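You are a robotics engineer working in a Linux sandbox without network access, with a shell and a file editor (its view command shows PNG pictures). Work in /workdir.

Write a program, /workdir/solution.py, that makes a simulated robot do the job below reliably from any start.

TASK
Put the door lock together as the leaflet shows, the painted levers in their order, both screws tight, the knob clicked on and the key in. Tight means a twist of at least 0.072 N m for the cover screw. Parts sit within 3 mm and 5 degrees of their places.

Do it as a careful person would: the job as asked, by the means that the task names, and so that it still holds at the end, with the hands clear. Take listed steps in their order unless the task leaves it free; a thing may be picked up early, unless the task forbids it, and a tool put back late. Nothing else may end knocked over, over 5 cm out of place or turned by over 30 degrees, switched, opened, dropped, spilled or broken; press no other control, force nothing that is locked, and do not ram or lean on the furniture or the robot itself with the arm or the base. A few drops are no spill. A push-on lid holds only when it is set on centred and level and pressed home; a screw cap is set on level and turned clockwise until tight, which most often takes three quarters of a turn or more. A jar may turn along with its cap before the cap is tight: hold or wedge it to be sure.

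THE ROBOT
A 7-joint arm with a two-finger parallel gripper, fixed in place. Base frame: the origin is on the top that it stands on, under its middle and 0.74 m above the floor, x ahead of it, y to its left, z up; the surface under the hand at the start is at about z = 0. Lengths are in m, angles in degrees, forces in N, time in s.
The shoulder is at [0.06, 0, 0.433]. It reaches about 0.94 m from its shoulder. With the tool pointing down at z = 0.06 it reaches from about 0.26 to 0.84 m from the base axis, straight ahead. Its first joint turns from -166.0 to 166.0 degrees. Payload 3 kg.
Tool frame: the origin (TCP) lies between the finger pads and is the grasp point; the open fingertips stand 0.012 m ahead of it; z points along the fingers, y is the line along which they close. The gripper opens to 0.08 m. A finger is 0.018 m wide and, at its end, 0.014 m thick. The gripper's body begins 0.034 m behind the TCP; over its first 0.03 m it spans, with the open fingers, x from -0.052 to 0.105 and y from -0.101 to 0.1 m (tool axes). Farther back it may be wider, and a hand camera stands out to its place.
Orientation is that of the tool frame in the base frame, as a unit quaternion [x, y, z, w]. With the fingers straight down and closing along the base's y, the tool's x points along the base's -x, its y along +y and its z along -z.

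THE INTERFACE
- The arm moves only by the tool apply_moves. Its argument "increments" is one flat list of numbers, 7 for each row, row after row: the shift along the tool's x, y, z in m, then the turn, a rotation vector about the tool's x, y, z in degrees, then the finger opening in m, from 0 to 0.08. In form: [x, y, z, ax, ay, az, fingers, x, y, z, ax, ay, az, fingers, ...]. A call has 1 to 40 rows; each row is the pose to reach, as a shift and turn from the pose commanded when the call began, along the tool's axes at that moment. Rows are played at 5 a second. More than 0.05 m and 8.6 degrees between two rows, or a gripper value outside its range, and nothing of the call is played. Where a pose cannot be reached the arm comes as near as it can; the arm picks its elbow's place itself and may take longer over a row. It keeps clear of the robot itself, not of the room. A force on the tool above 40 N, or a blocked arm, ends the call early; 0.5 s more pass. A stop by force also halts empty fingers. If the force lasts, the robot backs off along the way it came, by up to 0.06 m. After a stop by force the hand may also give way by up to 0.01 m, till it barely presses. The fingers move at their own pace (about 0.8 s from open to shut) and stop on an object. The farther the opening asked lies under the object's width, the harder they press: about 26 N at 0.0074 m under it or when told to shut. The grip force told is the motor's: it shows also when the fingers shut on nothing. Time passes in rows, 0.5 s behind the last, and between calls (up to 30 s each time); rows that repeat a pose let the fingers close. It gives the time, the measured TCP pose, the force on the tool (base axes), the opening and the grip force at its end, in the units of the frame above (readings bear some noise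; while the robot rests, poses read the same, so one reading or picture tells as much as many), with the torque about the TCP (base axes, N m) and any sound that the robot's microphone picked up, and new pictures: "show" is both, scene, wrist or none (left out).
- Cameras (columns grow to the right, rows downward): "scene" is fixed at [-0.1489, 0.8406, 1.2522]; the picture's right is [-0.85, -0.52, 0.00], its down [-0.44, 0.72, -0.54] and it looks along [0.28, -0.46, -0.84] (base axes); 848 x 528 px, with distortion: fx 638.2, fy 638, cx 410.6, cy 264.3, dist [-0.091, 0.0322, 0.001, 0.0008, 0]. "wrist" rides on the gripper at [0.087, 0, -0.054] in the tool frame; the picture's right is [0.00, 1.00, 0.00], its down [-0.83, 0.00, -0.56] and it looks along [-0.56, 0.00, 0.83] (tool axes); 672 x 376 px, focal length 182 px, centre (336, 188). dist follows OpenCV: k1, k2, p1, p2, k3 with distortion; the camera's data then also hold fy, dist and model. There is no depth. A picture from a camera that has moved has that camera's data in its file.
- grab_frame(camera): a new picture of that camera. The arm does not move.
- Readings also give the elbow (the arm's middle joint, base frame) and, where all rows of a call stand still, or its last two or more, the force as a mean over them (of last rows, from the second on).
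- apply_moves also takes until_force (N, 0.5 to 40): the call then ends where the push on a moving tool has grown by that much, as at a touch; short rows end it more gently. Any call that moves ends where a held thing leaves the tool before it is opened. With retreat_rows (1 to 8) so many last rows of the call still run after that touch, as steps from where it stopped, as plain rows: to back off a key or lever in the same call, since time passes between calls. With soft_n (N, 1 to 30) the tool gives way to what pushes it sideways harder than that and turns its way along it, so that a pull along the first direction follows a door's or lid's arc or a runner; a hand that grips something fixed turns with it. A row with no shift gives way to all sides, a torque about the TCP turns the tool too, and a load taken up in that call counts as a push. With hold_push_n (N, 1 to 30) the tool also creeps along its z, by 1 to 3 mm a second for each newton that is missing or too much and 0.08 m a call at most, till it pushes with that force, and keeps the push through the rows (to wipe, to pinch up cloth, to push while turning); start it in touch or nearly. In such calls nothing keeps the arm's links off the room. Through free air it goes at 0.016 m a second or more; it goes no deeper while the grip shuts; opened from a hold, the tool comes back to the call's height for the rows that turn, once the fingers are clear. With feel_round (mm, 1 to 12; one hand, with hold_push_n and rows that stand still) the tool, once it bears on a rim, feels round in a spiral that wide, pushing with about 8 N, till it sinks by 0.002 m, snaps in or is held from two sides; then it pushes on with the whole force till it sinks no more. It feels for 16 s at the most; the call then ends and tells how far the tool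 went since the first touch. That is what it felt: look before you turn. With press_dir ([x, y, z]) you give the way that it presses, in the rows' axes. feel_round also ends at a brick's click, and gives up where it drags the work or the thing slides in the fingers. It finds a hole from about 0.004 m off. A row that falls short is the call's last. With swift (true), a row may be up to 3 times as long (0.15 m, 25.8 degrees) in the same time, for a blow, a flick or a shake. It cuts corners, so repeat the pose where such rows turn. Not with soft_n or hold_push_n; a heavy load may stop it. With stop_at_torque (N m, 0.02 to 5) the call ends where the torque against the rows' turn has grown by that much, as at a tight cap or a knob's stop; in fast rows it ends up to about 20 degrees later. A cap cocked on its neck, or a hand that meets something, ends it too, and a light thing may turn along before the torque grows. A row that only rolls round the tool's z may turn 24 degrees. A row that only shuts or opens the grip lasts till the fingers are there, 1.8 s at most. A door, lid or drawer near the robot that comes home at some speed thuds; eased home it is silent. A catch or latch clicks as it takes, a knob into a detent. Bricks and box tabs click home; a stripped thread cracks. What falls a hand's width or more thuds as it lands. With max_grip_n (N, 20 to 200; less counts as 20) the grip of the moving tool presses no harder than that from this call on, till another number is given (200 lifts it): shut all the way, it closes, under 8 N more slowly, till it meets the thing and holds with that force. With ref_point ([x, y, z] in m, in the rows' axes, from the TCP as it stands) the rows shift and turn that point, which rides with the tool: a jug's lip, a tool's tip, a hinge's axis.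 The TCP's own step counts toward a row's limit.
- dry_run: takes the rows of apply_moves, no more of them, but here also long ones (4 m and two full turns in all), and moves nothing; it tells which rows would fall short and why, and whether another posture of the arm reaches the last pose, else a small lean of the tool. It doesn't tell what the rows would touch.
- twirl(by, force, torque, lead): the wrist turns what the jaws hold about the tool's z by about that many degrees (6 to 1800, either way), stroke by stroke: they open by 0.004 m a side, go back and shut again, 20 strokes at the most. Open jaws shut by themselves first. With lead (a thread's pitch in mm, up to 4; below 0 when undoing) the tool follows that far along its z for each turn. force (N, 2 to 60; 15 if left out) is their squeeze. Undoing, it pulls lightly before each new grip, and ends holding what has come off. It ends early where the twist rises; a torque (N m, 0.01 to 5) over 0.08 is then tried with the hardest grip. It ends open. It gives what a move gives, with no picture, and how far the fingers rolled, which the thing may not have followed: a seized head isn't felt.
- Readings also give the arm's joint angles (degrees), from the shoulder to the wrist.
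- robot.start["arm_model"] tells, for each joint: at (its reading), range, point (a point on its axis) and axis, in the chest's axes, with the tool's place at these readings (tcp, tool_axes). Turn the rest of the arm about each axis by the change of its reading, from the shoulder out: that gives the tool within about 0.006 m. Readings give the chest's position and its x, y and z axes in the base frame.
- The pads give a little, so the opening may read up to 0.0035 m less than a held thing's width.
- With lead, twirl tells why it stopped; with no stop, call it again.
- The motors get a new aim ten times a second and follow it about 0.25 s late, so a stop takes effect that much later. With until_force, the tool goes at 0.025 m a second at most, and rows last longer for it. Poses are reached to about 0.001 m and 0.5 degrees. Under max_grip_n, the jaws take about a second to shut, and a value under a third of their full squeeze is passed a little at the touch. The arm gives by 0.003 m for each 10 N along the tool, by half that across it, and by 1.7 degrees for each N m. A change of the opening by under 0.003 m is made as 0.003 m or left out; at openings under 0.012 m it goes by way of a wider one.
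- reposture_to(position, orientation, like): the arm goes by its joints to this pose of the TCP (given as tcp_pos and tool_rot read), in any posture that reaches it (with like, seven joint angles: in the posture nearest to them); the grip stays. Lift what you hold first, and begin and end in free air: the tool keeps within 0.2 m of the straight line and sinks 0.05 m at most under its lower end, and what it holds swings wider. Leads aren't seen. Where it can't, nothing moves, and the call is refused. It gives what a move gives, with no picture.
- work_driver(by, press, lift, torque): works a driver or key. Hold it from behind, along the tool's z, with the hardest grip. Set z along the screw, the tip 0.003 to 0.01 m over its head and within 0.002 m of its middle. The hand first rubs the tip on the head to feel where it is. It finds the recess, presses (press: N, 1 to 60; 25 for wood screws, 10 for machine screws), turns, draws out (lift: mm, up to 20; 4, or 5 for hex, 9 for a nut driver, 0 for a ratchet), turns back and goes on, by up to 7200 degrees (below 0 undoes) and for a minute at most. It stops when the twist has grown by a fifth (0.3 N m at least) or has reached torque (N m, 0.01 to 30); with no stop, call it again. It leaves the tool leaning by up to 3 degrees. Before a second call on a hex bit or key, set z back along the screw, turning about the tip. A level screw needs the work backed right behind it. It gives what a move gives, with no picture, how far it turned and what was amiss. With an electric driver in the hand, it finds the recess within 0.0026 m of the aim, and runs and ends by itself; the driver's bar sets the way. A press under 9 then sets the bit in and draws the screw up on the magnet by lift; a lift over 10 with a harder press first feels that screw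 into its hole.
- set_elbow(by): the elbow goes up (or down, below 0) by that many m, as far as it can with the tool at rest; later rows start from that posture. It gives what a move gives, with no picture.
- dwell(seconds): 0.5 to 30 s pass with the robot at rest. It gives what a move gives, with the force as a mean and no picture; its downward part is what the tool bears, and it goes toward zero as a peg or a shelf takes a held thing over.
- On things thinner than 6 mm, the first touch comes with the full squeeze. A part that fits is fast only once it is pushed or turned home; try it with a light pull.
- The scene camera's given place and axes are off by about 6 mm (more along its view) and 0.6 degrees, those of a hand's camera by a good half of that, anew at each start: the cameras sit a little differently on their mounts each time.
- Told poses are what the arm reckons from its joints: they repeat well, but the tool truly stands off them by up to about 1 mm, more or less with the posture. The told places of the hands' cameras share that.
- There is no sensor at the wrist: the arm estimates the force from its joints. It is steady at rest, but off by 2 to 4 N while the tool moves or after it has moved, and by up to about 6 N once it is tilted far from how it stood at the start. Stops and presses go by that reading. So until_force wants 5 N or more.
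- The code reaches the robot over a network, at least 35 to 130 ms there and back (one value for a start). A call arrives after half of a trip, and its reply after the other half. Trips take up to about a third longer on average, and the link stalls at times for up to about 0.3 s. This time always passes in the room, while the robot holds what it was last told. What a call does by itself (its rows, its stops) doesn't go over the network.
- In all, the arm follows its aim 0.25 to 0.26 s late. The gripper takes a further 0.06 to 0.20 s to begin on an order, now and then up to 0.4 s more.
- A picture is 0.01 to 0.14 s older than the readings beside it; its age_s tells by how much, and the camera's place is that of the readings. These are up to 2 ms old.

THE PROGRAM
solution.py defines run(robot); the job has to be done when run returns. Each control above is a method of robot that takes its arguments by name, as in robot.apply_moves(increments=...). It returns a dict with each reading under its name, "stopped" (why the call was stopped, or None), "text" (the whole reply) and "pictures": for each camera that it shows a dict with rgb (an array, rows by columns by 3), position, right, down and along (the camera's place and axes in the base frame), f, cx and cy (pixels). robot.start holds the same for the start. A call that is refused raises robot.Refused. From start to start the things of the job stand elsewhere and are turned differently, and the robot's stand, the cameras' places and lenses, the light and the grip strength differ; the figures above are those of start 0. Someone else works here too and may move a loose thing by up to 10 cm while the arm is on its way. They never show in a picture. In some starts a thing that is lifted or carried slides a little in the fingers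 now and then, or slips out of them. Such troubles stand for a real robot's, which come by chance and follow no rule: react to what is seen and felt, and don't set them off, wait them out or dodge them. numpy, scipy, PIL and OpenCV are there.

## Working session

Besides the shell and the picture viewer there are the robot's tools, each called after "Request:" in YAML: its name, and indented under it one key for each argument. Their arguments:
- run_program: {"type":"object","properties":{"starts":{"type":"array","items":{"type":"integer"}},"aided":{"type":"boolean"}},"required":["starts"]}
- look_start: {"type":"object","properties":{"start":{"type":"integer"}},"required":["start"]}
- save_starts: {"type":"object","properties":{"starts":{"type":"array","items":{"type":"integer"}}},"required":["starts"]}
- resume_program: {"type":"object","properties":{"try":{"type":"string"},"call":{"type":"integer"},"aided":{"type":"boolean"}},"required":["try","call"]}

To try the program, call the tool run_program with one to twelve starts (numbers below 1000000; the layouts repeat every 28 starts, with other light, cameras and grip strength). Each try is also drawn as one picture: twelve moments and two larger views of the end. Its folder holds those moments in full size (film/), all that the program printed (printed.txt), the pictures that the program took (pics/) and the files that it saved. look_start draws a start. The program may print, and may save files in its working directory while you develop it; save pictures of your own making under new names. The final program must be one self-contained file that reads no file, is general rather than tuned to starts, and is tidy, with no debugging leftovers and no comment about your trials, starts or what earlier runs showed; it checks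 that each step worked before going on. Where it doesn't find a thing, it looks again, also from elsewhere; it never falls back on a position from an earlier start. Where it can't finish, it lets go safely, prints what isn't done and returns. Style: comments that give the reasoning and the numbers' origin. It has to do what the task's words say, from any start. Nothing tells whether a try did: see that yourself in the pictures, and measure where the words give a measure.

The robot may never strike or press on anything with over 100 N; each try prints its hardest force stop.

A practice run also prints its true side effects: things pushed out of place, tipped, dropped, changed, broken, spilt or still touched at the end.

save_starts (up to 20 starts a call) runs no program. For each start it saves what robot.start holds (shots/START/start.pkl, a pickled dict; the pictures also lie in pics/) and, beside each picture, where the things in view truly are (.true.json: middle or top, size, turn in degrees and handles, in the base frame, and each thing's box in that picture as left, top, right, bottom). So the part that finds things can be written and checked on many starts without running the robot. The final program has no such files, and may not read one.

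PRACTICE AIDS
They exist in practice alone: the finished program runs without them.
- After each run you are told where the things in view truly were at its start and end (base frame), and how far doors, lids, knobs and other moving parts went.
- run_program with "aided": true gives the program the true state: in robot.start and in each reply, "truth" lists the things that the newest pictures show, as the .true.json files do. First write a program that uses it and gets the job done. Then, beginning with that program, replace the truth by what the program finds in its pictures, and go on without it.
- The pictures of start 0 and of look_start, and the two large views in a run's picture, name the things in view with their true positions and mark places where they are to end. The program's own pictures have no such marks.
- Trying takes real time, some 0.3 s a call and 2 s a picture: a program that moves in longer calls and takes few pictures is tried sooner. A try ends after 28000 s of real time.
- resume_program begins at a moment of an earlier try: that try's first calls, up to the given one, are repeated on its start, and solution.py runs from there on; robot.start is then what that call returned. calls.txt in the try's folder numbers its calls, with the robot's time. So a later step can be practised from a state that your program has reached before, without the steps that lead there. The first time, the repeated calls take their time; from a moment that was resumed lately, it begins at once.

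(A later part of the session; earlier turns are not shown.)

View /workdir/v/a.png

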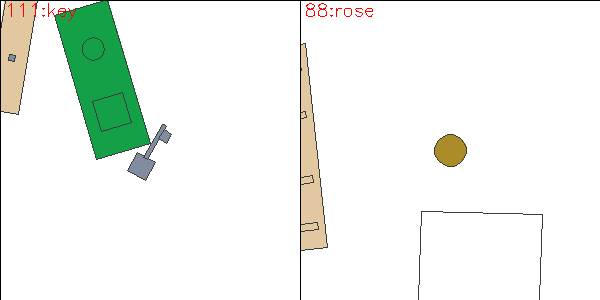

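```bash
cd /workdir; wc -l src/*.py; cat dev/mk.sh; cat src/k_hand.py
```

```text
   167 src/a_geometry.py
   183 src/b_kinematics.py
   199 src/c_shapes.py
    84 src/d_parts.py
   166 src/e_view.py
   139 src/f_arm.py
   288 src/g_search.py
   213 src/h_bench.py
    74 src/i_steps.py
   336 src/j_plans.py
   284 src/k_hand.py
   221 src/l_job.py
  2354 total
#!/bin/sh
# usage: mk.sh extra files...
cd /workdir; for f in src/[a-z]_*.py "$@"; do cat $f; echo; echo; done > solution.py; python3 -c "import time;t=time.time();import solution;print(time.time()-t)"
# ----------------------------------------------------------------------------
# Handling one part: taking, carrying, fitting, sliding
# ----------------------------------------------------------------------------

# Offsets (along the tool's x and y) at which a seat may truly be, and the odds of each;
# the slanting camera tells x worst.
OFFSETS = grid(*[np.arange(-3.2, 3.3, 0.2)] * 2, [0]) * MM
ODDS = (1 + length(OFFSETS / MM / [1.6, 1.2, 1]) ** 2) ** -2.5

# The case is screwed down, yet it seems to shift by this much (mm, degrees) with the arm's posture.
CASE_SPREAD = [1, 1, 0.7, 0.02, 0.02, 0.3]


def likeliest_offset(misses):
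    """Where to try next, after tries (offset, height reached) that missed. The parts have 0.3 to 0.7 mm of play."""
    odds = ODDS.copy()
    for offset, _ in misses:
        odds *= 1 - 0.85 * np.exp(-(length(OFFSETS - offset) / (0.7 * MM)) ** 2)
    # Tries that got deeper than others were past a first rim, and so nearly right.
    deeper = [offset for offset, height in misses if all(height < other + 1.3 for _, other in misses)]
    if len(deeper) < len(misses):
        odds *= 0.05 + np.exp(-(length(OFFSETS - np.mean(deeper, 0)) / (1.2 * MM)) ** 2)
    return OFFSETS[odds.argmax()]


class Hand:
    def __init__(self, bench):
        self.bench, self.arm = bench, bench.arm
        self.name, self.hold, self.width = None, None, 0
        self.way_out, self.failures = [], []

    def enter(self, posture, path, opening=None):
        """Go to the outer end of a path, if the controller will follow it in from there."""
        self.arm.travel(posture, self.bench.air_blocks())
        if opening is not None:
            self.arm.set_fingers(opening)
        if not self.arm.can_follow(path[::-1]):
            raise NoWay('the arm would come too near its own body')

    def leave(self):
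        """Back out to free air, the first stretch slowly."""
        way, self.way_out = self.way_out, []
        for number, T in enumerate(way):
            self.arm.line(T, 0.03 if number else 8 * MM)
            if self.arm.stopped and not self.holding():
                self.arm.line(T)

    def holding(self):
        """The fingers shut all the way once a part has left them. A lost part is next sought under the hand."""
        if self.name and 1.2 * MM < self.arm.width < self.width - 4 * MM:
            self.arm.set_fingers(0)
            self.width = self.arm.width
        if self.name and self.arm.width <= 1.2 * MM:
            T = self.arm.T @ self.hold
            self.bench.guesses[self.name] = raised(T, FLOOR + 5 - THINGS[self.name].foot(T) / MM)
            self.name, self.arm.load = None, np.zeros((0, 4))
        return self.name is not None

    def check_hold(self):
        if not self.holding():
            raise Setback('the part slipped out of the fingers')

    def set_hold(self, T):
        self.hold = inv(self.arm.T) @ T
        self.arm.load = np.c_[carry(self.hold, THINGS[self.name].samples[0][:60]), np.full(60, 2 * MM)]

    def approach(self, name, plan):
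        """Bring the open fingers to the part. Gives the part's pose, as seen on the way, and the tool's that suits it."""
        arm, bench, thing, T = self.arm, self.bench, THINGS[name], self.bench.poses[name]
        doubted = any(length((failure - plan.path[0])[:3, 3]) < 15 * MM for failure in self.failures)
        self.failures.append(plan.path[0])
        self.enter(plan.posture, plan.path, plan.opening)
        for number in range(len(plan.path) - 2, 0, -1):
            self.way_out = plan.path[number + 1:]
            arm.move(plan.path[number])
        self.way_out = plan.path[1:]

        # A last look from this posture takes out the arm's own error, and shows if the part has been moved meanwhile.
        spread = [1.5, 1.5, 0.2, 0.1, 0.1, 0.01 if thing.spins == 2 and tilt_of(T) < 50 else 2]
        T, found = fit(thing, T, [arm.look()], spread, None, bench.others(name), 3)
        trace('standoff', name, found, T)
        if found < 0.22 and not doubted:
            raise Setback(f'the {name} is no longer where it was')

        # Where the fingertips have to go right down to what the part lies on, they feel for it.
        tool = T @ inv(bench.poses[name]) @ plan.path[0]
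        deeper = 2 * (hand_room(raised(tool, -0.8), plan.opening, bench.blocks(name)) < 0)
        arm.feel(between(tool, arm.aim, [0.15])[0], 8, 4 * MM) or arm.feel(raised(tool, -deeper))
        trace('down', name, six(inv(tool) @ arm.T), deeper, bool(arm.stopped))
        if length((arm.T - tool)[:3, 3]) > 2.8 * MM:
            raise Setback(f'the fingers met something beside the {name}')
        return T, tool

    def shut_on(self, name, plan, exact):
        """The opening reads up to 3.5 mm under a part's width. In a makeshift grasp the part may turn, and so get narrower."""
        arm = self.arm
        arm.play([arm.aim] * 6, 0, max_grip_n=60)
        view = arm.look()
        trace('shut', name, arm.width / MM, plan.width / MM, arm.reply['grip_force'])
        if not max(exact * plan.width - 4.5 * MM, 1.5 * MM) < arm.width < plan.width + (2.5 if exact else 6) * MM:
            arm.set_fingers(plan.opening)
            raise Setback(f'the fingers did not shut on the {name}')
        return view

    def take(self, name, plan, exact):
        arm, bench, thing = self.arm, self.bench, THINGS[name]
        T, tool = self.approach(name, plan)
        view = self.shut_on(name, plan, exact)

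        # The pads have centred and squared the part; its height is still that of its support.
        T = pose(view.tool[:3, 1] * (inv(tool) @ view.tool)[1, 3]) @ T
        spread = [1.5, 1.5, 0.1, 0.5, 0.5, 0.01 if thing.spins == 2 and tilt_of(T) < 50 else 3]
        T, found = fit(thing, T, [view], spread, None, bench.others(name), 3)
        trace('held', name, found, T)
        self.name, self.width = name, np.clip(plan.width - MM, arm.width, arm.width + 2.5 * MM)
        self.set_hold(T)
        bench.forget(name)
        self.failures.pop()
        self.way_out = [pose((corner - plan.path[0])[:3, 3]) @ arm.aim for corner in plan.path[1:]]
        self.leave()
        self.check_hold()

    def slide(self, name, plan):
        """Slide a part along the bench. The cover, the heaviest, takes about 5 N; more means that it has met something."""
        arm, shift = self.arm, pose(plan.shift)
        T, _ = self.approach(name, plan)
        if not arm.can_follow(shift @ np.array(plan.path)):
            raise NoWay('the arm would come too near its own body')
        if plan.width:
            self.shut_on(name, plan, False)
        start = raised(arm.T, 1 if plan.width else 0)
        arm.play([start])
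        arm.feel(shift @ start, 18, 8 * MM)
        trace('slid', name, plan.shift / MM, (arm.T - start)[:3, 3] / MM, bool(arm.stopped), arm.force)
        if length((arm.T - shift @ start)[:3, 3]) < 5 * MM:
            self.failures.pop()
        shift = pose((arm.T - start)[:3, 3] * [1, 1, 0])
        self.bench.note(name, shift @ T)
        arm.set_fingers(plan.opening)
        self.way_out = [shift @ corner for corner in plan.path[1:]]
        self.leave()

    def watch(self):
        """Look at the part in the fingers, where it may have slid; gives the picture."""
        view = self.arm.look()
        self.check_hold()
        thing, T, y = THINGS[self.name], view.tool @ self.hold, view.tool[:3, 1]
        # One picture cannot tell a shift along the sight line. A part slides downward between
        # the pads and pivots on them, so every change is put down to those two motions.
        x = unit(np.cross(Z, y))
        frame = pose(spot(view.tool, 8 * MM * Z), np.c_[x, y, np.cross(x, y)])
        twist, swing = 0.01 if thing.spins == 2 else 1, thing.radius / (4 * MM)

        def merit(guess, shown=None, reach=1.2):
            """The share of edges found. Those that run the way of a slide fit anyway, so they count for little."""
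            shown = view.edge_points(thing, guess) if shown is None else shown
            if not len(shown):
                return 0
            match = Match(view, thing, guess, shown, reach)
            telling = np.abs(match.slopes[:, 2]) + 0.2
            return telling @ match.support / (telling @ match.extent + 2)

        def credit(guess):
            """A slide has to fit clearly better, the more so if it goes against the part's weight or turns it far."""
            slide = inv(frame) @ guess @ inv(T) @ frame
            return merit(guess) - 0.15 - 0.15 * max(-slide[2, 3] / MM, 0) - 0.03 * np.clip(length(turn_of(slide)) - 5, 0, 5)

        kept = fit(thing, T, [view], [0.05, 0.3, 0.6, 0.2, 0.5, twist], frame, reach=2.5)[0]
        slides = grid([0], [0], np.arange(-3, 14), [0], 3 * np.arange(-(swing // 3), swing // 3 + 1), [0])
        shown, guesses = view.edge_points(thing, T), frame @ nudge(slides) @ inv(frame) @ T
        # The size of a large part in the picture does tell its distance.
        spread = [1 if thing.radius > 0.04 else 0.15, 0.3, 1, 0.5, swing / 4, twist]
        slid = max((fit(thing, guess, [view], spread, frame, reach=3)[0]
                    for guess in sorted(guesses, key=lambda guess: merit(guess, shown, 2))[-6:]), key=credit)
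        best = slid if credit(slid) > merit(kept) else kept
        trace('watch', self.name, merit(kept), merit(best), six(inv(frame) @ best @ inv(T) @ frame), best)
        self.set_hold(best)
        return view

    def let_go(self, T):
        """Open by 3 mm, which is all the room there is in the case, and note the part as lying at T."""
        name, arm = self.name, self.arm
        arm.set_fingers(self.width + 3.5 * MM)
        self.name, arm.load = None, np.zeros((0, 4))
        self.bench.note(name, T)

    def carry_to(self, setting):
        """Carry the part to the free air over a place; tells whether the arm found a way."""
        try:
            self.enter(setting.posture, [raised(setting.place.T @ inv(self.hold), setting.drop), tool_pose(setting.posture)])
        except NoWay:
            self.arm.refused.append(setting.posture)
            return False
        finally:
            self.check_hold()
        self.way_out = [self.arm.aim]
        return True

    def lay_down(self, setting):
        arm, place = self.arm, setting.place.T
        arm.move(raised(place @ inv(self.hold), 25))
        self.watch()
        arm.feel(raised(place @ inv(self.hold), -3), step=2.5 * MM)
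        self.check_hold()
        self.let_go(arm.T @ self.hold)
        arm.set_fingers(self.width + 12 * MM)
        # A part that was let go leaning may have fallen against the hand, which therefore leaves along its fingers.
        back = arm.aim @ pose(-40 * MM * Z)
        if hand_room(raised(back, [0, 30, 60]), arm.opening, self.bench.blocks() + STAND).min() > 0:
            self.way_out = [back, raised(back, 60)]
        self.leave()

    def sight(self, case):
        """Where the case is, as seen in the same picture as the held part."""
        view = self.watch()
        others = self.bench.others('case') + [(THINGS[self.name], view.tool @ self.hold)]
        case, found = fit(THINGS['case'], case, [view], CASE_SPREAD, None, others, 3)
        trace('sight', found, six(inv(self.bench.poses['case']) @ case))
        return case

    def peck(self, goal, drop, slack, misses):
        """Lower the part at a few spots round the goal, till it goes down to the drop height. Tells whether it did."""
        arm, axes = self.arm, rot(2, yaw_of(goal))
        for lift in (0, 3, 3, 3, 3):
            aim = pose(axes @ likeliest_offset(misses)) @ goal
            arm.play([raised(arm.T, lift)] + [raised(aim, (arm.T - goal)[2, 3] / MM + lift)] * 2)
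            arm.feel(raised(aim, drop - 1.5))
            self.check_hold()
            offset = axes.T @ (arm.T - goal)[:3, 3]
            trace('peck', self.name, axes.T @ (aim - goal)[:3, 3] / MM, offset / MM, drop, bool(arm.stopped), arm.T @ self.hold)
            if offset[2] / MM < drop + slack:
                return True
            misses.append((offset * [1, 1, 0], offset[2] / MM))
        return False

    def push_home(self):
        """A push fit takes up to 24 N, for which the arm gives by 7 mm. It is home once it has been heard to snap."""
        arm = self.arm
        if 'snap' in arm.heard():
            return True
        arm.feel(raised(arm.T, -16), 30)
        trace('pushed', arm.stopped, arm.heard())
        return 'snap' in arm.heard()

    def insert(self, setting):
        """Lower the part into its seat and let go. Gives the case's pose as seen from there."""
        arm, bench, name = self.arm, self.bench, self.name
        thing, step, case, misses = THINGS[name], STEPS[name], bench.poses['case'], []
        seat = inv(case) @ setting.place.T
        if step.guide in bench.fitted:
            # Halfway between the seat and where the part that it has to meet was seen.
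            shifts = inv(case) @ bench.poses[step.guide] @ inv(STEPS[step.guide].seat @ THINGS[step.guide].twins)
            seat = between(seat, shifts[length(turn_of(shifts)).argmin()] @ seat, [0.5])[0]
            seat = pose([*seat[:2, 3], (inv(case) @ setting.place.T)[2, 3]], seat[:3, :3])

        arm.move(raised(case @ seat @ inv(self.hold), step.hover + 16))
        case = self.sight(case)
        for round_ in range(4):
            drops = np.arange(0, step.drop + 1.1, 0.5)
            free = hand_room(raised(case @ seat @ inv(self.hold), drops), self.width, bench.blocks() + STAND) > -0.5 * MM
            if not free.any():
                raise Setback(f'the {name} has slid too far in the fingers')
            drop = drops[free.argmax()]
            slack = step.slack + 0.3 * round_ + max(setting.drop - drop, 0)
            # A part that keeps stopping short, well past the first rim, may have slid unseen. It is let go and looked at.
            lowest = min((height for _, height in misses), default=step.hover)
            if round_ == 3 and lowest < step.hover - 6:
                slack = max(slack, lowest + 1 - drop)
            arm.move(raised(case @ seat @ inv(self.hold), step.hover), 5 * MM)
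            case = self.sight(case)
            goal = case @ seat @ inv(self.hold)
            if self.peck(goal, drop, slack, misses):
                if name == 'knob':
                    seated = self.push_home()
                else:
                    # The hand also gets down where the part has caught at one end and tipped in the fingers.
                    T = self.watch().tool @ self.hold
                    seated = (carry(T, thing.corners) - carry(case @ seat, thing.corners))[:, 2].max() / MM < drop + slack + 1.5
                if seated:
                    self.way_out = [raised(arm.T, 35), raised(arm.T, max(112 - arm.T[2, 3] / MM, 60))]
                    self.let_go(case @ step.seat)
                    return case
            arm.move(raised(arm.T, max(step.hover - (arm.T - goal)[2, 3] / MM, 0)), 5 * MM)
        raise Setback(f'the {name} would not go into its seat')
```

```bash
cd /workdir; cat src/i_steps.py src/l_job.py
```

```text
# ----------------------------------------------------------------------------
# The leaflet's steps (mm). A pinch is a point between two opposite faces, the
# direction across them, their distance, and how far under the point the
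# fingertips reach; its cost ranks it among the others.
# ----------------------------------------------------------------------------

Pinch = namedtuple('Pinch', 'point across width depth cost')

# seat: the part's pose in the case's frame. hover: the height over it at which the part still clears all.
# drop: the height from which it may be let go where the fingers do not fit in any deeper.
# facing: the side of the part that the hand camera should see. aside: where, from its seat, it is let go.
# slack: how far short it may stop and yet be past the rims that could hold it up.
# guide: a part with some play of its own that this one has to meet.
Step = namedtuple('Step', 'seat hover drop pinches facing aside slack guide', defaults=[np.zeros(3), at(), 2.3, None])

ANY_WAY = rot(2, np.arange(0, 180, 15)) @ Y


def pinches(points, directions, width, depths, cost=0):
    """Every combination; later points and depths are worse."""
    return [Pinch(np.array(point) * MM, across, width * MM, depth * MM, cost + 2 * i + 6 * k)
            for i, point in enumerate(points) for across in directions for k, depth in enumerate(depths)]


def lever_step(number, name):
    """The levers lie 2.55 mm apart on the pivot's collar; they are held across the belly, near their centre."""
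    low, high = THINGS[name].low[1] / MM, THINGS[name].high[1] / MM
    height = 29.4 + 2.55 * number
    points = [(x, (low + high) / 2, 1.2) for x in (38, 35, 42, 50, 58)]
    return Step(at(*PIVOT, height), RIM + 4 - height, 3, pinches(points, [Y], high - low, [3.2, 1.1, 0.4, -0.3]),
                -X, slack=2.8)


LEVERS = [colour + ' lever' for colour in ('red', 'blue', 'yellow', 'green', 'orange')]
SCREW_PINCHES = pinches([(0, 0, 13.5)], ANY_WAY, 8.6, [3, 1.5]) + pinches([(0, 0, 8)], [Z], 16, [1.5], 10)
STEPS = {
    'follower': Step(at(*SPINDLE_AXIS, FLOOR), 7, 0, pinches([(0, 0, 12.5)], ANY_WAY, 20, [4])
                     + pinches([(0, 0, 20.5)], ANY_WAY, 13.6, [3], 10), Y),
    'deadbolt': Step(at(32, -14, FLOOR), 24, 9, pinches([(44.5, 0, 11)], [X], 35.3, [5, 2])
                     + pinches([(34, 0, 11), (42, 0, 11)], [Y], 29.6, [5, 2])
                     + pinches([(16, 0, 1.6), (-20, 0, 1.6), (-50, 0, 1.6)], [Y], 19.6, [1.5], 30)
                     + pinches([(44.5, y, 9) for y in (-13, 13)], [X], 35.3, [2.5], 20), aside=at(1.2), slack=2.7),
    **{name: lever_step(number, name) for number, name in enumerate(LEVERS)},
    'snib': Step(at(32, 64.5, FLOOR), 24, 9, pinches([(0, 10.5, 13), (0, 7.3, 13)], [X], 28, [5, 2])
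                 + pinches([(0, 0, 10)], [Y], 24.6, [4, 2])),
    # A finger just fails to fit between the spring and the wall; 3 mm farther in, the spring rolls into its groove.
    'spring': Step(at(-23, 42.2, 31.6), 24, 18, pinches([(x, 0, 0) for x in (0, 8, -8, 14, -14)], [Y], 13.2, [3.5, 2])
                   + pinches([(0, 0, 0)], [X], 35, [3.5], 15), aside=at(-0.8, -3), slack=6),
    'latch bolt': Step(at(47, 40, FLOOR), 24, 9, pinches([(x, 2, 9) for x in (2.8, -10, -25)], [Y], 8, [4, 2])
                       + pinches([(22, -2, 12)], [Y], 20, [4, 2], 10) + pinches([(22, -2, 15)], [Y], 20, [2], 20)
                       + pinches([(x, 2, 11.3) for x in (2.8, -10)], [Y], 8, [1.8], 20)
                       + pinches([(31.5, y, 5) for y in (-6, 10)], [X], 37.6, [3], 25)
                       + pinches([(-47, y, 9) for y in (-12.5, 16.5)], [X], 7.1, [4], 35), slack=2.7),
    'cover': Step(at(0, 0, RIM), 6, 0, pinches([(-29, -27, 7.5)], [Y], 12, [4]), slack=1.2),
    # Unscrewed, a screw stands on the start of its thread, 4.5 mm short of home.
    **{name: Step(at(*post, 40.5), 11, 2, SCREW_PINCHES, guide='cover') for name, post in zip(SCREWS, POSTS)},
    'keep': Step(at(99.8, 0, FLOOR), 25, 9, pinches([(0, y, 21) for y in (0, 20, -20, 45, -45)], [X], 30.8, [4, 2])),
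    'key': Step(at(*KEY_AXIS, FLOOR), 33, 0, pinches([(0, 0, 57)], [X], 4.4, [7, 3])
                + pinches([(0, 0, 59.7)], [Y], 26, [6, 2], 15) + pinches([(0, 0, 36)], [Y], 5.8, [2], 35),
                -Y, guide='cover'),
    'spindle': Step(at(*SPINDLE_AXIS, FLOOR), 27, 0, pinches([(0, 0, 46)], [X, Y], 8, [8, 3.5])
                    + pinches([(0, 0, 10)], [X, Y], 8, [3.5], 6), slack=12, guide='follower'),
    'rose': Step(at(*SPINDLE_AXIS, 48), 37, 3, pinches([(0, 0, 4.5)], ANY_WAY, 40, [3]), slack=6, guide='spindle'),
    'knob': Step(at(*SPINDLE_AXIS, 58), 27, 0, pinches([(0, 0, 35)], [Y], 33, [8, 4])
                 + pinches([(0, 0, 35)], rot(2, [-12, 12]) @ Y, 34.5, [8, 4], 12)
                 + pinches([(0, 0, 36)], [X], 54, [8, 4], 15) + pinches([(0, 0, 14)], ANY_WAY, 22, [5], 25),
                 slack=6, guide='spindle'),
}

# Held by the ends of its tab, the cover (4.5 N) tips in the fingers if lifted; it can be slid that way.
SLIDING_PINCHES = {'cover': pinches([(-37.65, -22.5, 8)], [X], 39.1, [4])}

# Holes that the corner of a fingertip can be hooked into.
HOLES = {'cover': (*SPINDLE_AXIS, 0.5), 'rose': (0, 0, 8)}
# ----------------------------------------------------------------------------
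# The job
# ----------------------------------------------------------------------------

class Job:
    def __init__(self, robot):
        self.arm = Arm(robot)
        self.bench = Bench(self.arm)
        self.hand = Hand(self.bench)
        self.tight, self.driven = [], dict.fromkeys(SCREWS, 0)

    def get_bearings(self):
        """Find the tall things from high above, calibrate the camera on the case, then look for the parts."""
        arm, bench = self.arm, self.bench
        views = bench.ring_of_views()
        arm.mount = mount_from_pads(views)
        for view in views:
            view.remount(arm.mount)
        bench.wood = bench_hue(views)
        for _ in range(3):
            bench.weigh(views)
            if bench.find_fixtures():
                break
            known = 'case' in bench.poses and 'leaflet' in bench.poses
            views += bench.look_over(spread_over(bench.workplace(300), 0.06), 0.5, 2) if known else bench.ring_of_views()
        else:
            raise NotFound('the case and the things that stand round it were not all found')
        bench.unknown_height = 80
        rim = carry(bench.poses['case'], grid([-80, 0, 100], [-60, 0, 60], [RIM + 1]) * MM)
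        arm.mount, case = calibrate(bench.look_over(rim, 0.22, 6, ['case']), arm.mount, bench.poses['case'])
        bench.note('case', THINGS['case'].levelled(case))
        bench.survey(bench.workplace(300))
        bench.unknown_height = 60
        trace('survey', six(case), {n[:6]: round(float(m), 2) for n, m in bench.merits.items()})

    def misfit(self, name, case):
        """How far a part is from its seat, as a share of what is allowed: 2 mm and 3.5 degrees.

        The task allows 3 mm and 5 degrees. The cover has to be within 1 mm for the screws to pass,
        and level: caught on the follower's hub, it slopes by 1.2 degrees or more.
        """
        thing = THINGS[name]
        offsets = inv(case @ STEPS[name].seat @ thing.twins) @ thing.upright_twin(self.bench.poses[name])
        if name == 'cover':
            holes = level(POSTS, 0) * MM
            return max(length((carry(offsets[0], holes) - holes) * [1, 1, 0.5]).max() / MM, tilt_of(offsets[0]) / 0.72)
        angle = tilt_of(offsets[0]) if thing.spins == 2 else length(turn_of(offsets)).min()
        return max(length(spot(offsets[0], thing.middle) - thing.middle) / (2 * MM), angle / 3.5)

    def check_seat(self, name, case):
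        """On the way out, look from two places whether the part sits."""
        arm, bench, hand = self.arm, self.bench, self.hand
        arm.move(hand.way_out.pop(0), 8 * MM)
        views = [arm.look()]
        hand.leave()
        sidesteps = pose(rot(2, yaw_of(arm.T) + np.array([180, 130, 230, 90, 270])) @ X * 0.06) @ arm.aim
        for T in sidesteps[hand_room(sidesteps, arm.opening, bench.blocks() + STAND) > 2.9 * MM][:1]:
            arm.line(T)
        views.append(arm.look())
        return self.sits(name, case, views)

    def sits(self, name, case, views):
        """Whether the pictures, in which the case has that pose, show the part in its seat."""
        bench, twist = self.bench, 0.01 if THINGS[name].spins == 2 else 3
        T, found = fit(THINGS[name], bench.poses[name], views, [1.5, 1.5, 0.5, 0.5, 0.5, twist], None, bench.others(name))
        bench.note(name, bench.poses['case'] @ inv(case) @ T)
        trace('check', name, found, self.misfit(name, bench.poses['case']), six(inv(case @ STEPS[name].seat) @ T), T)
        return found > 0.25 and self.misfit(name, bench.poses['case']) < 1

    def advance(self, name, waiting=(), reserved=()):
        """One move toward having a part in the lock, or out of the way of those waiting. Tells whether it is in."""
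        bench, hand = self.bench, self.hand
        bench.locate(name)
        if not waiting and self.misfit(name, bench.poses['case']) < 1.25:
            return True
        planner = Planner(bench, name, reserved)
        blockers = [other for other in planner.lying_on() if other not in waiting]
        if not blockers:
            plan, places = planner.next_move(hand.failures, bool(waiting))
            if plan is None:
                raise Setback(f'the hand cannot get at the {name}')
            trace('plan', name, plan.cost, plan.width / MM, plan.opening / MM, plan.in_the_way, places and places[0].in_lock, six(inv(planner.T) @ plan.path[0] @ pose(R=FINGERS_DOWN)))
            blockers = [other for other in plan.in_the_way if other not in waiting]
            reserved = [*reserved, *planner.ground(plan)]
        if blockers:
            return self.advance(blockers[0], (*waiting, name), reserved)
        if places is None:
            hand.slide(name, plan)
            return False
        hand.take(name, plan, places[0].in_lock)
        hand.watch()
        for _ in range(3):
            setting = planner.setting(inv(hand.hold), hand.width, places)
            if setting and hand.carry_to(setting):
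                if setting.place.in_lock:
                    return self.check_seat(name, hand.insert(setting))
                hand.lay_down(setting)
                return False
        raise Setback(f'the {name} cannot be set down as it is held')

    def free_hand(self):
        """After a setback: back out, and lay down on the bench whatever is still held."""
        hand = self.hand
        for _ in range(3):
            try:
                hand.leave()
                if not hand.holding():
                    self.arm.line(raised(self.arm.aim, max(112 - self.arm.T[2, 3] / MM, 0)))
                    return
                self.bench.guesses[hand.name] = self.arm.T @ hand.hold
                planner = Planner(self.bench, hand.name)
                places = planner.free_places(planner.stances() + [(60, planner.T[:3, :3])])
                setting = planner.setting(inv(hand.hold), hand.width, places)
                if setting and hand.carry_to(setting):
                    hand.lay_down(setting)
            except Setback as setback:
                print(f'While freeing the hand: {setback}.')
        if hand.holding():
            hand.way_out = [self.arm.aim]
            self.arm.feel(raised(self.arm.aim, -self.arm.aim[2, 3] / MM), step=4 * MM)
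            hand.let_go(self.arm.T @ hand.hold)
            hand.leave()

    def persist(self, action, name, tries):
        """Repeat an action until it reports success."""
        setbacks = 0
        for _ in range(3 * tries):
            try:
                if action(name):
                    return
            except Setback as setback:
                print(f'{name}: {setback}.')
                self.free_hand()
                setbacks += 3 if isinstance(setback, NotFound) else 1
                if setbacks >= tries:
                    break
        raise Setback(f'no way on with the {name}')

    def tighten(self, name):
        """Turn a screw in by its head, to 0.1 N m (0.072 is asked). Its pitch is 0.8 mm."""
        arm, bench, hand = self.arm, self.bench, self.hand
        grip = at(z=12.5) @ pose(FINGERTIP * Z, FINGERS_DOWN)
        planner = Planner(bench, name)
        setting = planner.setting(grip, 20 * MM, planner.seats())
        if setting is None:
            raise Setback(f'the hand cannot get at the {name}')
        tool = setting.place.T @ grip
        hand.enter(setting.posture, [tool, tool_pose(setting.posture)], 20 * MM)
        hand.way_out = [arm.aim]
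        arm.move(raised(tool, 20))
        view = arm.look()
        case, _ = fit(THINGS['case'], bench.poses['case'], [view], CASE_SPREAD, None, bench.others('case'), 3)
        arm.feel(case @ inv(bench.poses['case']) @ tool, step=3 * MM)
        start = arm.T[2, 3]
        for _ in range(5):
            arm.note(arm.robot.twirl(by=1080, force=25, torque=0.1, lead=0.8))
            trace('twirl', name, arm.stopped, arm.reply.get('fingers rolled'), (start - arm.T[2, 3]) / MM)
            if arm.stopped:
                break
        tight = 'torque asked' in str(arm.stopped)
        self.driven[name] += (start - arm.T[2, 3]) / MM
        if tight and self.driven[name] < 1.6:
            # Stiff within two of its five turns, it has not seated but jammed: it is undone for a new start.
            tight = False
            arm.note(arm.robot.twirl(by=-720, force=25, lead=-0.8))
        arm.aim = arm.T
        arm.set_fingers(20 * MM)
        hand.way_out = [raised(arm.T, 20), raised(arm.T, 60)]
        hand.leave()
        if not tight:
            raise Setback(f'the {name} did not come tight')
        bench.note(name, raised(setting.place.T, -4.5))
        return True

    def fit_part(self, name):
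        self.hand.failures = []
        self.persist(self.advance, name, 6)
        self.bench.fitted.append(name)
        trace('FITTED', name)

    def look_again(self, names):
        """See that later work has not knocked these parts out of their seats, and put back any that it has."""
        bench = self.bench
        points = np.array([bench.middle(name) * [1, 1, 0] + 50 * MM * Z for name in names])
        views = bench.look_over(points, 0.18, 3, PARTS + ['case'], 50)
        case, _ = fit(THINGS['case'], bench.poses['case'], views, CASE_SPREAD, None, bench.others('case'), 3)
        for name in names:
            seated = bench.poses[name]
            if not self.sits(name, case, views):
                bench.fitted.remove(name)
                try:
                    self.fit_part(name)
                except Setback:
                    print(f'The {name} was seen in its seat, but may have left it since.')
                    bench.note(name, seated)
                    bench.fitted.append(name)

    def assemble(self):
        self.get_bearings()
        for name in STEPS:
            if name == 'cover':
                self.look_again(['follower', LEVERS[-1], 'snib', 'spring', 'latch bolt'])
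            self.fit_part(name)
            # The cover would turn along with a single screw, so both go in before either is tightened.
            for screw in SCREWS if name == SCREWS[-1] else ():
                self.persist(self.tighten, screw, 3)
                self.tight.append(screw)
        self.look_again(['keep', 'key'])


def run(robot):
    job = Job(robot)
    try:
        job.assemble()
    except (Setback, robot.Refused) as setback:
        job.free_hand()
        left = [f'fit the {name}' for name in STEPS if name not in job.bench.fitted]
        left += [f'tighten the {name}' for name in SCREWS if name not in job.tight]
        print(f'Stopped: {setback}. Not done: {", ".join(left)}.')
    else:
        print('The lock is put together.')
```

```bash
cd /workdir; cat src/f_arm.py src/h_bench.py
```

```text
# ----------------------------------------------------------------------------
# Moving the arm
# ----------------------------------------------------------------------------

class Setback(Exception):
    """A step did not work out; the text says how."""


class NoWay(Setback):
    """The arm cannot get somewhere; nothing was touched."""


class NotFound(Setback):
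    """A thing is nowhere to be seen."""


class Arm:
    def __init__(self, robot):
        self.robot, self.rng, self.mount = robot, np.random.default_rng(0), TOLD_MOUNT
        self.note(robot.start)
        self.aim, self.opening = self.T, min(self.width, 0.08)
        self.load, self.refused, self.gaps = np.zeros((0, 4)), [], []

    def note(self, reply):
        self.reply, self.stopped = reply, reply.get('stopped')
        self.q, self.force = np.array(reply['joint angles']), np.array(reply['ft_force'])
        self.T = pose(reply['tcp_pos'], Rotation.from_quat(reply['tool_rot']).as_matrix())
        self.width = reply['gripper_width']

    def heard(self):
        return ' '.join(line for line in self.reply['text'].splitlines() if 'heard' in line)

    def outline(self):
        """The hand and what it carries, as spheres."""
        return np.concatenate([hand_spheres(max(self.width, self.opening)), self.load])

    def play(self, poses, opening=None, **options):
        """One row for each pose. Rows count from the pose last commanded, so that is kept track of."""
        self.opening = self.opening if opening is None else float(np.clip(opening, 0, 0.08))
        steps = inv(self.aim) @ np.array(poses)
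        rows = np.c_[steps[:, :3, 3], turn_of(steps), np.full(len(steps), self.opening)]
        self.note(self.robot.apply_moves(increments=rows.ravel().tolist(), **options))
        yielded = self.stopped or 'hold_push_n' in options or 'soft_n' in options
        self.aim = self.T if yielded else poses[-1]

    def line(self, goal, step=0.03, still=0, **options):
        way = inv(self.aim) @ goal
        count = int(max(length(way[:3, 3]) / step, length(turn_of(way)) / 7)) + 1
        poses = list(between(self.aim, goal, np.arange(1, count + 1) / count)) + [goal] * still
        for start in range(0, len(poses), 40):
            self.play(poses[start:start + 40], **options)
            if self.stopped:
                break

    def move(self, goal, step=0.03, **options):
        """A straight move on which nothing should be met."""
        self.line(goal, step, **options)
        if self.stopped or length((self.T - goal)[:3, 3]) > 6 * MM:
            self.aim = self.T
            raise Setback(f'the hand did not arrive ({self.stopped})')

    def feel(self, goal, force=6, step=1.5 * MM):
        """A slow move that ends at a touch; tells whether there was one."""
        self.line(goal, step, until_force=force)
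        return bool(self.stopped)

    def press(self, poses, force, **options):
        """Rows during which the tool keeps pushing straight down."""
        self.play(poses, hold_push_n=force, press_dir=(-self.aim[2, :3]).tolist(), **options)

    def set_fingers(self, opening, **options):
        self.play([self.aim] * 3, opening, **options)

    def can_follow(self, poses):
        """Whether the controller, which keeps its own distance from the robot's body, would go that way."""
        steps = inv(self.aim) @ np.array(poses)
        rows = np.c_[steps[:, :3, 3], turn_of(steps), np.full(len(steps), self.opening)]
        return 'row' not in str(self.robot.dry_run(increments=rows.ravel().tolist()).get('would fall short'))

    def strain(self, q):
        """What speaks against postures: a leaning elbow, a joint near its end, a folded arm, an earlier refusal."""
        refused = sum(np.abs(q - other)[..., :6].max(-1) < 20 for other in self.refused)
        folded = np.maximum(q[..., 3] - 155, 0) * (1 + np.maximum(np.abs(q[..., 4]) - 40, 0) / 10)
        return np.abs(q[..., 2]) + 10 * np.maximum(25 - slack(q), 0) + 3 * folded + 300 * refused

    def posture_for(self, path, blocks):
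        """The best posture at the end of a path from which the arm can follow it back, and its strain; or None."""
        q = postures(path[0])
        q = q[slack(q) > 2]
        if not len(q):
            return None
        q = q[np.argsort(self.strain(q) + 0.3 * np.abs(q - self.q).sum(1))[:24]]
        q = np.concatenate([[q], *([follow(q, path[1:])] if len(path) > 1 else [])])
        room = clearance(q, PALM_SPHERES[:0], blocks).min(0)
        strain = self.strain(q).max(0) + 5 * np.maximum(30 - room / MM, 0)
        good = (room > 6 * MM) & (slack(q).min(0) > 2) & (clearance(q, PALM_SPHERES, []).min(0) > 2 * MM)
        best = np.where(good, strain + 0.3 * np.abs(q[-1] - self.q).sum(1), np.inf).argmin()
        return (q[-1, best], strain[best]) if good[best] else None

    def travel(self, goal, blocks):
        """Go to a posture by the joints, 25 mm clear of everything."""
        route = plan_route(self.q, goal, self.outline(), blocks, 25 * MM, self.rng)
        if route is None:
            self.refused.append(goal)
            raise NoWay('there is no free way for the arm')
        for a, b in zip(route, route[1:]):
            count = int(np.abs((b - a) * [1, 1, 1, 1, 1, 1, 0.3]).max() / 60) + 1
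            for q in np.linspace(a, b, count + 1)[1:]:
                if not self.reposture(q):
                    self.refused.append(goal)
                    raise NoWay('the arm refused a move')

    def reposture(self, q, halvings=2):
        """One leg of a route. If the controller refuses it, it is halved; a short rest is done as a straight move."""
        T = tool_pose(q)
        try:
            self.note(self.robot.reposture_to(position=T[:3, 3].tolist(), like=q.tolist(),
                                              orientation=Rotation.from_matrix(T[:3, :3]).as_quat().tolist()))
        except self.robot.Refused:
            if np.abs(q - self.q)[:6].max() > 16:
                return halvings and self.reposture((self.q + q) / 2, halvings - 1) and self.reposture(q, halvings - 1)
            if not self.can_follow([T]):
                return False
            self.line(T)
        self.aim = self.T if self.stopped else T
        if self.stopped:
            raise Setback(f'the arm was stopped on its way ({self.stopped})')
        return True

    def look(self):
        self.play([self.aim], show='wrist')
        picture = self.reply['pictures']['wrist']
        # The camera's told place is steadier than the tool's; the mean gap between the two is that of its mount.
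        steady = camera_pose(picture) @ inv(TOLD_MOUNT)
        way = inv(steady) @ self.T
        self.gaps.append(np.r_[way[:3, 3] / MM, turn_of(way)])
        # Counting the next rows from the measured pose takes out what the arm lags behind its aim.
        self.aim = self.T = steady @ nudge(np.mean(self.gaps, 0))
        return View(self.T, self.mount, picture, self.width)
# ----------------------------------------------------------------------------
# What is known of the bench, and looking it over
# ----------------------------------------------------------------------------

FIXTURES = ['case', 'leaflet', 'drivers', 'rack', 'pin block']
PARTS = [name for name, thing in THINGS.items() if thing.loose]
SCREWS = ['first screw', 'second screw']

# Merits (see Search.judge): a thing in plain view, one that may be a look-alike, one that is half covered.
SURE, FAIR, POOR = 0.9, 0.76, 0.6


def spread_over(area, spacing=0.025):
    """Points all over an area, at the height of a lying part."""
    points = carry(area.T, grid(*(np.arange(-h, h + MM, spacing) for h in area.half[:2]), [0]))
    return points[gap(points[:, None], 0, [area]) < MM] * [1, 1, 0] + 18 * MM * Z


class Bench:
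    def __init__(self, arm):
        self.arm, self.rng, self.poses = arm, arm.rng, {'stand': np.eye(4)}
        self.unknown_height, self.evidence, self.merits, self.guesses, self.fitted = 265, [], {}, {}, []

    def others(self, *left_out):
        return [(THINGS[name], T) for name, T in self.poses.items() if name not in left_out]

    def frame(self):
        """The bench's own axes, from the foot of the leaflet: x along the bench, y toward the wall."""
        return pose(self.poses['leaflet'][:3, 3], rot(2, yaw_of(self.poses['case'])))

    def blocks(self, *left_out):
        """The bench, the wall, the leaflet with its easel, and the other known things as obstacles."""
        room = [slab(0)]
        if 'leaflet' in self.poses:
            room += [block(self.frame(), (-3000, 220, 0), (3000, 600, 2000)),
                     block(self.poses['leaflet'], (-213, 0, -100), (213, 310, 2)),
                     block(self.poses['leaflet'] @ pose(R=LEAFLET_LEAN.T), (-213, 0, 0), (213, 300, 20))]
        if 'drivers' in self.poses:
            # The electric driver's direction bar sticks out 20 mm at its side.
            room.append(block(self.poses['drivers'], (30, -42, 70), (56, 42, 120)))
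        return room + [b for thing, T in self.others('stand', 'leaflet', *left_out) for b in thing.blocks(T)]

    def air_blocks(self):
        """Obstacles for the ways between tasks: these also pass over anything that has been overlooked or moved."""
        return self.blocks() + [slab(self.unknown_height)]

    def vantages(self, points, distance, blocks):
        """Free tool poses that look at some of the points, and how well each shows each point (0 to 1)."""
        rng, count = self.rng, 1500
        R = rot(2, rng.uniform(0, 360, count)) @ FINGERS_DOWN @ rot(1, rng.choice([0, 0, 0, 15, 30], count))
        rays = np.c_[rng.normal(0, 0.4, count), rng.uniform(-0.85, 0.2, count), np.ones(count)]
        rays = carry(self.arm.mount, rays * distance * rng.triangular(0.7, 0.8, 1.7, (count, 1)))
        tools, hand = pose(rng.choice(points, count) - np.einsum('nij,nj->ni', R, rays), R), self.arm.outline()
        tools = tools[gap(carry(tools, hand[:, :3]), hand[:, 3], blocks + STAND) > 28 * MM]
        cameras = tools @ self.arm.mount
        x, y, z = np.moveaxis(carry(inv(cameras), points), -1, 0)
        rays = unit(cameras[:, None, :3, 3] - points).astype(np.float32)
        # The picture spans 1.85 by 1.03 focal lengths each way, and the fingers begin 0.29 below its middle.
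        framed = (np.abs(x) < 1.6 * z) & (y > -0.93 * z) & (y < 0.27 * z) & (rays[..., 2] > 0.55)
        slanting = np.clip(2.7 - 2 * rays[..., 2], 0, 1)
        return tools, rays, framed * slanting * (distance / np.maximum(z, distance)) ** 3

    def look_over(self, points, distance, times, left_out=(), apart=30):
        """Pictures that show each point from about that distance and from so many sides, so many degrees apart."""
        arm, screens = self.arm, self.blocks(*left_out) + STAND
        blocks = self.air_blocks()
        tools, rays, worth = self.vantages(points, distance, blocks)
        wanted, checked, views, enough = np.full(len(points), float(times)), np.zeros(len(tools), bool), [], 0.3
        for _ in range(min(2 * len(tools), 900)):
            way = inv(arm.T) @ tools
            gain = worth @ np.sqrt(wanted / times)
            best = (gain / (1 + length(way[:, :3, 3]) + length(turn_of(way)) / 300) * (gain > enough)).argmax()
            if gain[best] <= enough:
                break
            if not checked[best]:
                checked[best], framed = True, np.flatnonzero(worth[best])
                worth[best, framed] *= ~shadowed(spot(tools[best], arm.mount[:3, 3]), points[framed], screens)
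                continue
            seen, posture = worth[best].copy(), arm.posture_for([tools[best]], blocks)
            worth[best] = 0
            if posture is None:
                continue
            try:
                arm.travel(posture[0], blocks)
            except NoWay:
                continue
            views.append(arm.look())
            enough, wanted = max(enough, 0.06 * gain[best]), np.maximum(wanted - (seen > 0.5 * seen.max()), 0)
            worth *= 1 - (seen > 0.5 * seen.max()) * np.clip(1 - length(rays - rays[best]) / np.radians(apart), 0, 1)
        return views

    def ring_of_views(self):
        """Pictures from high above, all round the robot; the fingers stand differently in each, for calibrating."""
        arm, views = self.arm, []
        arm.line(at(z=max(0, 340 - arm.aim[2, 3] / MM)) @ arm.aim)
        for i, azimuth in enumerate(np.arange(-75, 76, 25) * (-1 if arm.aim[1, 3] > 0 else 1)):
            radius, pitch = ((470, 10), (380, 20))[i % 2]
            T = at(yaw=azimuth) @ at(radius, 0, 340) @ pose(R=FINGERS_DOWN @ rot(1, pitch))
            arm.travel(arm.posture_for([T], [])[0], [slab(self.unknown_height)])
            arm.play([arm.aim] * 5, (20 + 10 * i) * MM)
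            views.append(arm.look())
        return views

    def weigh(self, views):
        """From now on, go by these pictures."""
        if not views:
            raise NoWay('the camera cannot be brought to see the place')
        self.evidence = [Evidence(view, self.wood) for view in views]
        for name, T in self.poses.items():
            self.note(name, T)

    def note(self, name, T):
        T = raised(T, max(-THINGS[name].foot(T) / MM, 0)) if name in PARTS else T
        self.poses[name] = self.guesses[name] = T
        for picture in self.evidence:
            picture.explain(name, T, self.others(name))

    def forget(self, name):
        self.poses.pop(name, None)
        for picture in self.evidence:
            picture.forget(name)

    def seek(self, name, least, area=None, sites=0):
        """Weigh the last guess at a thing's pose against what a search turns up; keep the best if it has that merit."""
        self.forget(name)
        search, thing = Search(self, name), THINGS[name]
        areas = [] if area is None else search.sites(area, sites) if sites else [area]
        guesses = [T for part in areas for T in search.run(part)[:2 if sites else 4]]
        results = [search.judge(T) for T in guesses + [self.guesses.get(name)] if T is not None]
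        if not results:
            return False
        if guesses and name in PARTS:
            T = max(results, key=first)[1]
            results += [search.judge(T @ pose(thing.middle, rot(axis, 180)) @ pose(-thing.middle)) for axis in range(3)]
        self.merits[name], T = max(results, key=first)
        self.guesses[name] = thing.levelled(thing.upright_twin(T))
        if self.merits[name] > least:
            self.note(name, self.guesses[name])
        return name in self.poses

    def find_fixtures(self):
        """Other jobs stand farther along the bench, so all is sought round the case once that is found."""
        for least in (SURE, FAIR, FAIR, POOR):
            for name in FIXTURES:
                area = around(self.middle('case'), 550) if 'case' in self.poses else around(SHOULDER, 950)
                if name not in self.poses:
                    self.seek(name, least, area)
        return all(name in self.poses for name in FIXTURES)

    def find_parts(self, area):
        """Large parts and clear cases first: each takes its edges out of the search for the rest."""
        for names in ([name for name in PARTS if name not in SCREWS], SCREWS):
            for least, sites in ((SURE, 0), (FAIR, 5), (POOR, 3)):
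                for name in names:
                    if name in ('key', 'spindle') and name not in self.poses:
                        self.seek(name, FAIR, around(self.middle('pin block'), 100))
                    if name not in self.poses:
                        self.seek(name, least, area, sites)

    def review(self, names):
        """Check known things against the pictures, where two of them show the thing well."""
        for name in names:
            thing, T = THINGS[name], self.poses[name]
            if (Search(self, name).view_weights(carry(T, thing.swatches(T, 12))) > 0).mean(1).sum() > 1.5:
                self.seek(name, FAIR) or self.seek(name, 0.45, self.surroundings(name, 25))

    def survey(self, area):
        self.weigh(self.look_over(spread_over(area), 0.24, 3))
        self.review([name for name in FIXTURES[1:] + self.loose() if gap(self.middle(name)[None], 0, [area]) < 0])
        self.find_parts(area)

    def inspect(self, name):
        """Look closely at the place where a part is thought to be, and at its neighbours. Tells whether it is there."""
        thing, T = THINGS[name], self.guesses[name]
        near = [other for other in self.loose() if other != name
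                and length(self.middle(other) - self.middle(name)) < thing.radius + THINGS[other].radius + 0.02]
        points = carry(T, thing.swatches(T, 8)) + 2 * MM * Z
        self.weigh(self.look_over(points, 0.15 + 0.4 * thing.radius, 3, PARTS + ['pin block'], 55))
        wider = self.surroundings(name, 50)
        self.seek(name, POOR, self.surroundings(name, 25))
        trace('inspect', name, len(self.evidence), self.merits[name], self.guesses[name])
        self.review(near)
        for other in PARTS:
            if other not in self.poses:
                self.seek(other, FAIR, wider)
        return name in self.poses

    def locate(self, name):
        """Find a part as it lies now: where it was last seen, else round that place, else on the whole bench."""
        areas = [self.workplace(300), self.workplace(450)]
        if name in self.guesses:
            areas.insert(0, self.surroundings(name, 130))
            if self.inspect(name):
                return
        for area in areas:
            self.survey(area)
            if name in self.guesses and self.inspect(name):
                return
        raise NotFound(f'the {name} was not found')

    def loose(self):
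        return [name for name in PARTS if name in self.poses and name not in self.fitted]

    def surroundings(self, name, margin):
        return around(self.middle(name), THINGS[name].radius / MM + margin)

    def middle(self, name):
        return spot(self.guesses[name], THINGS[name].middle)

    def workplace(self, margin):
        """The stretch of the bench that the fixtures stand on, and so many mm more to either side."""
        along = [spot(inv(self.frame()), self.poses[name][:3, 3])[0] / MM for name in FIXTURES if name in self.poses]
        return block(self.frame(), (min(along) - margin, -560, -100), (max(along) + margin, 100, 400))
```

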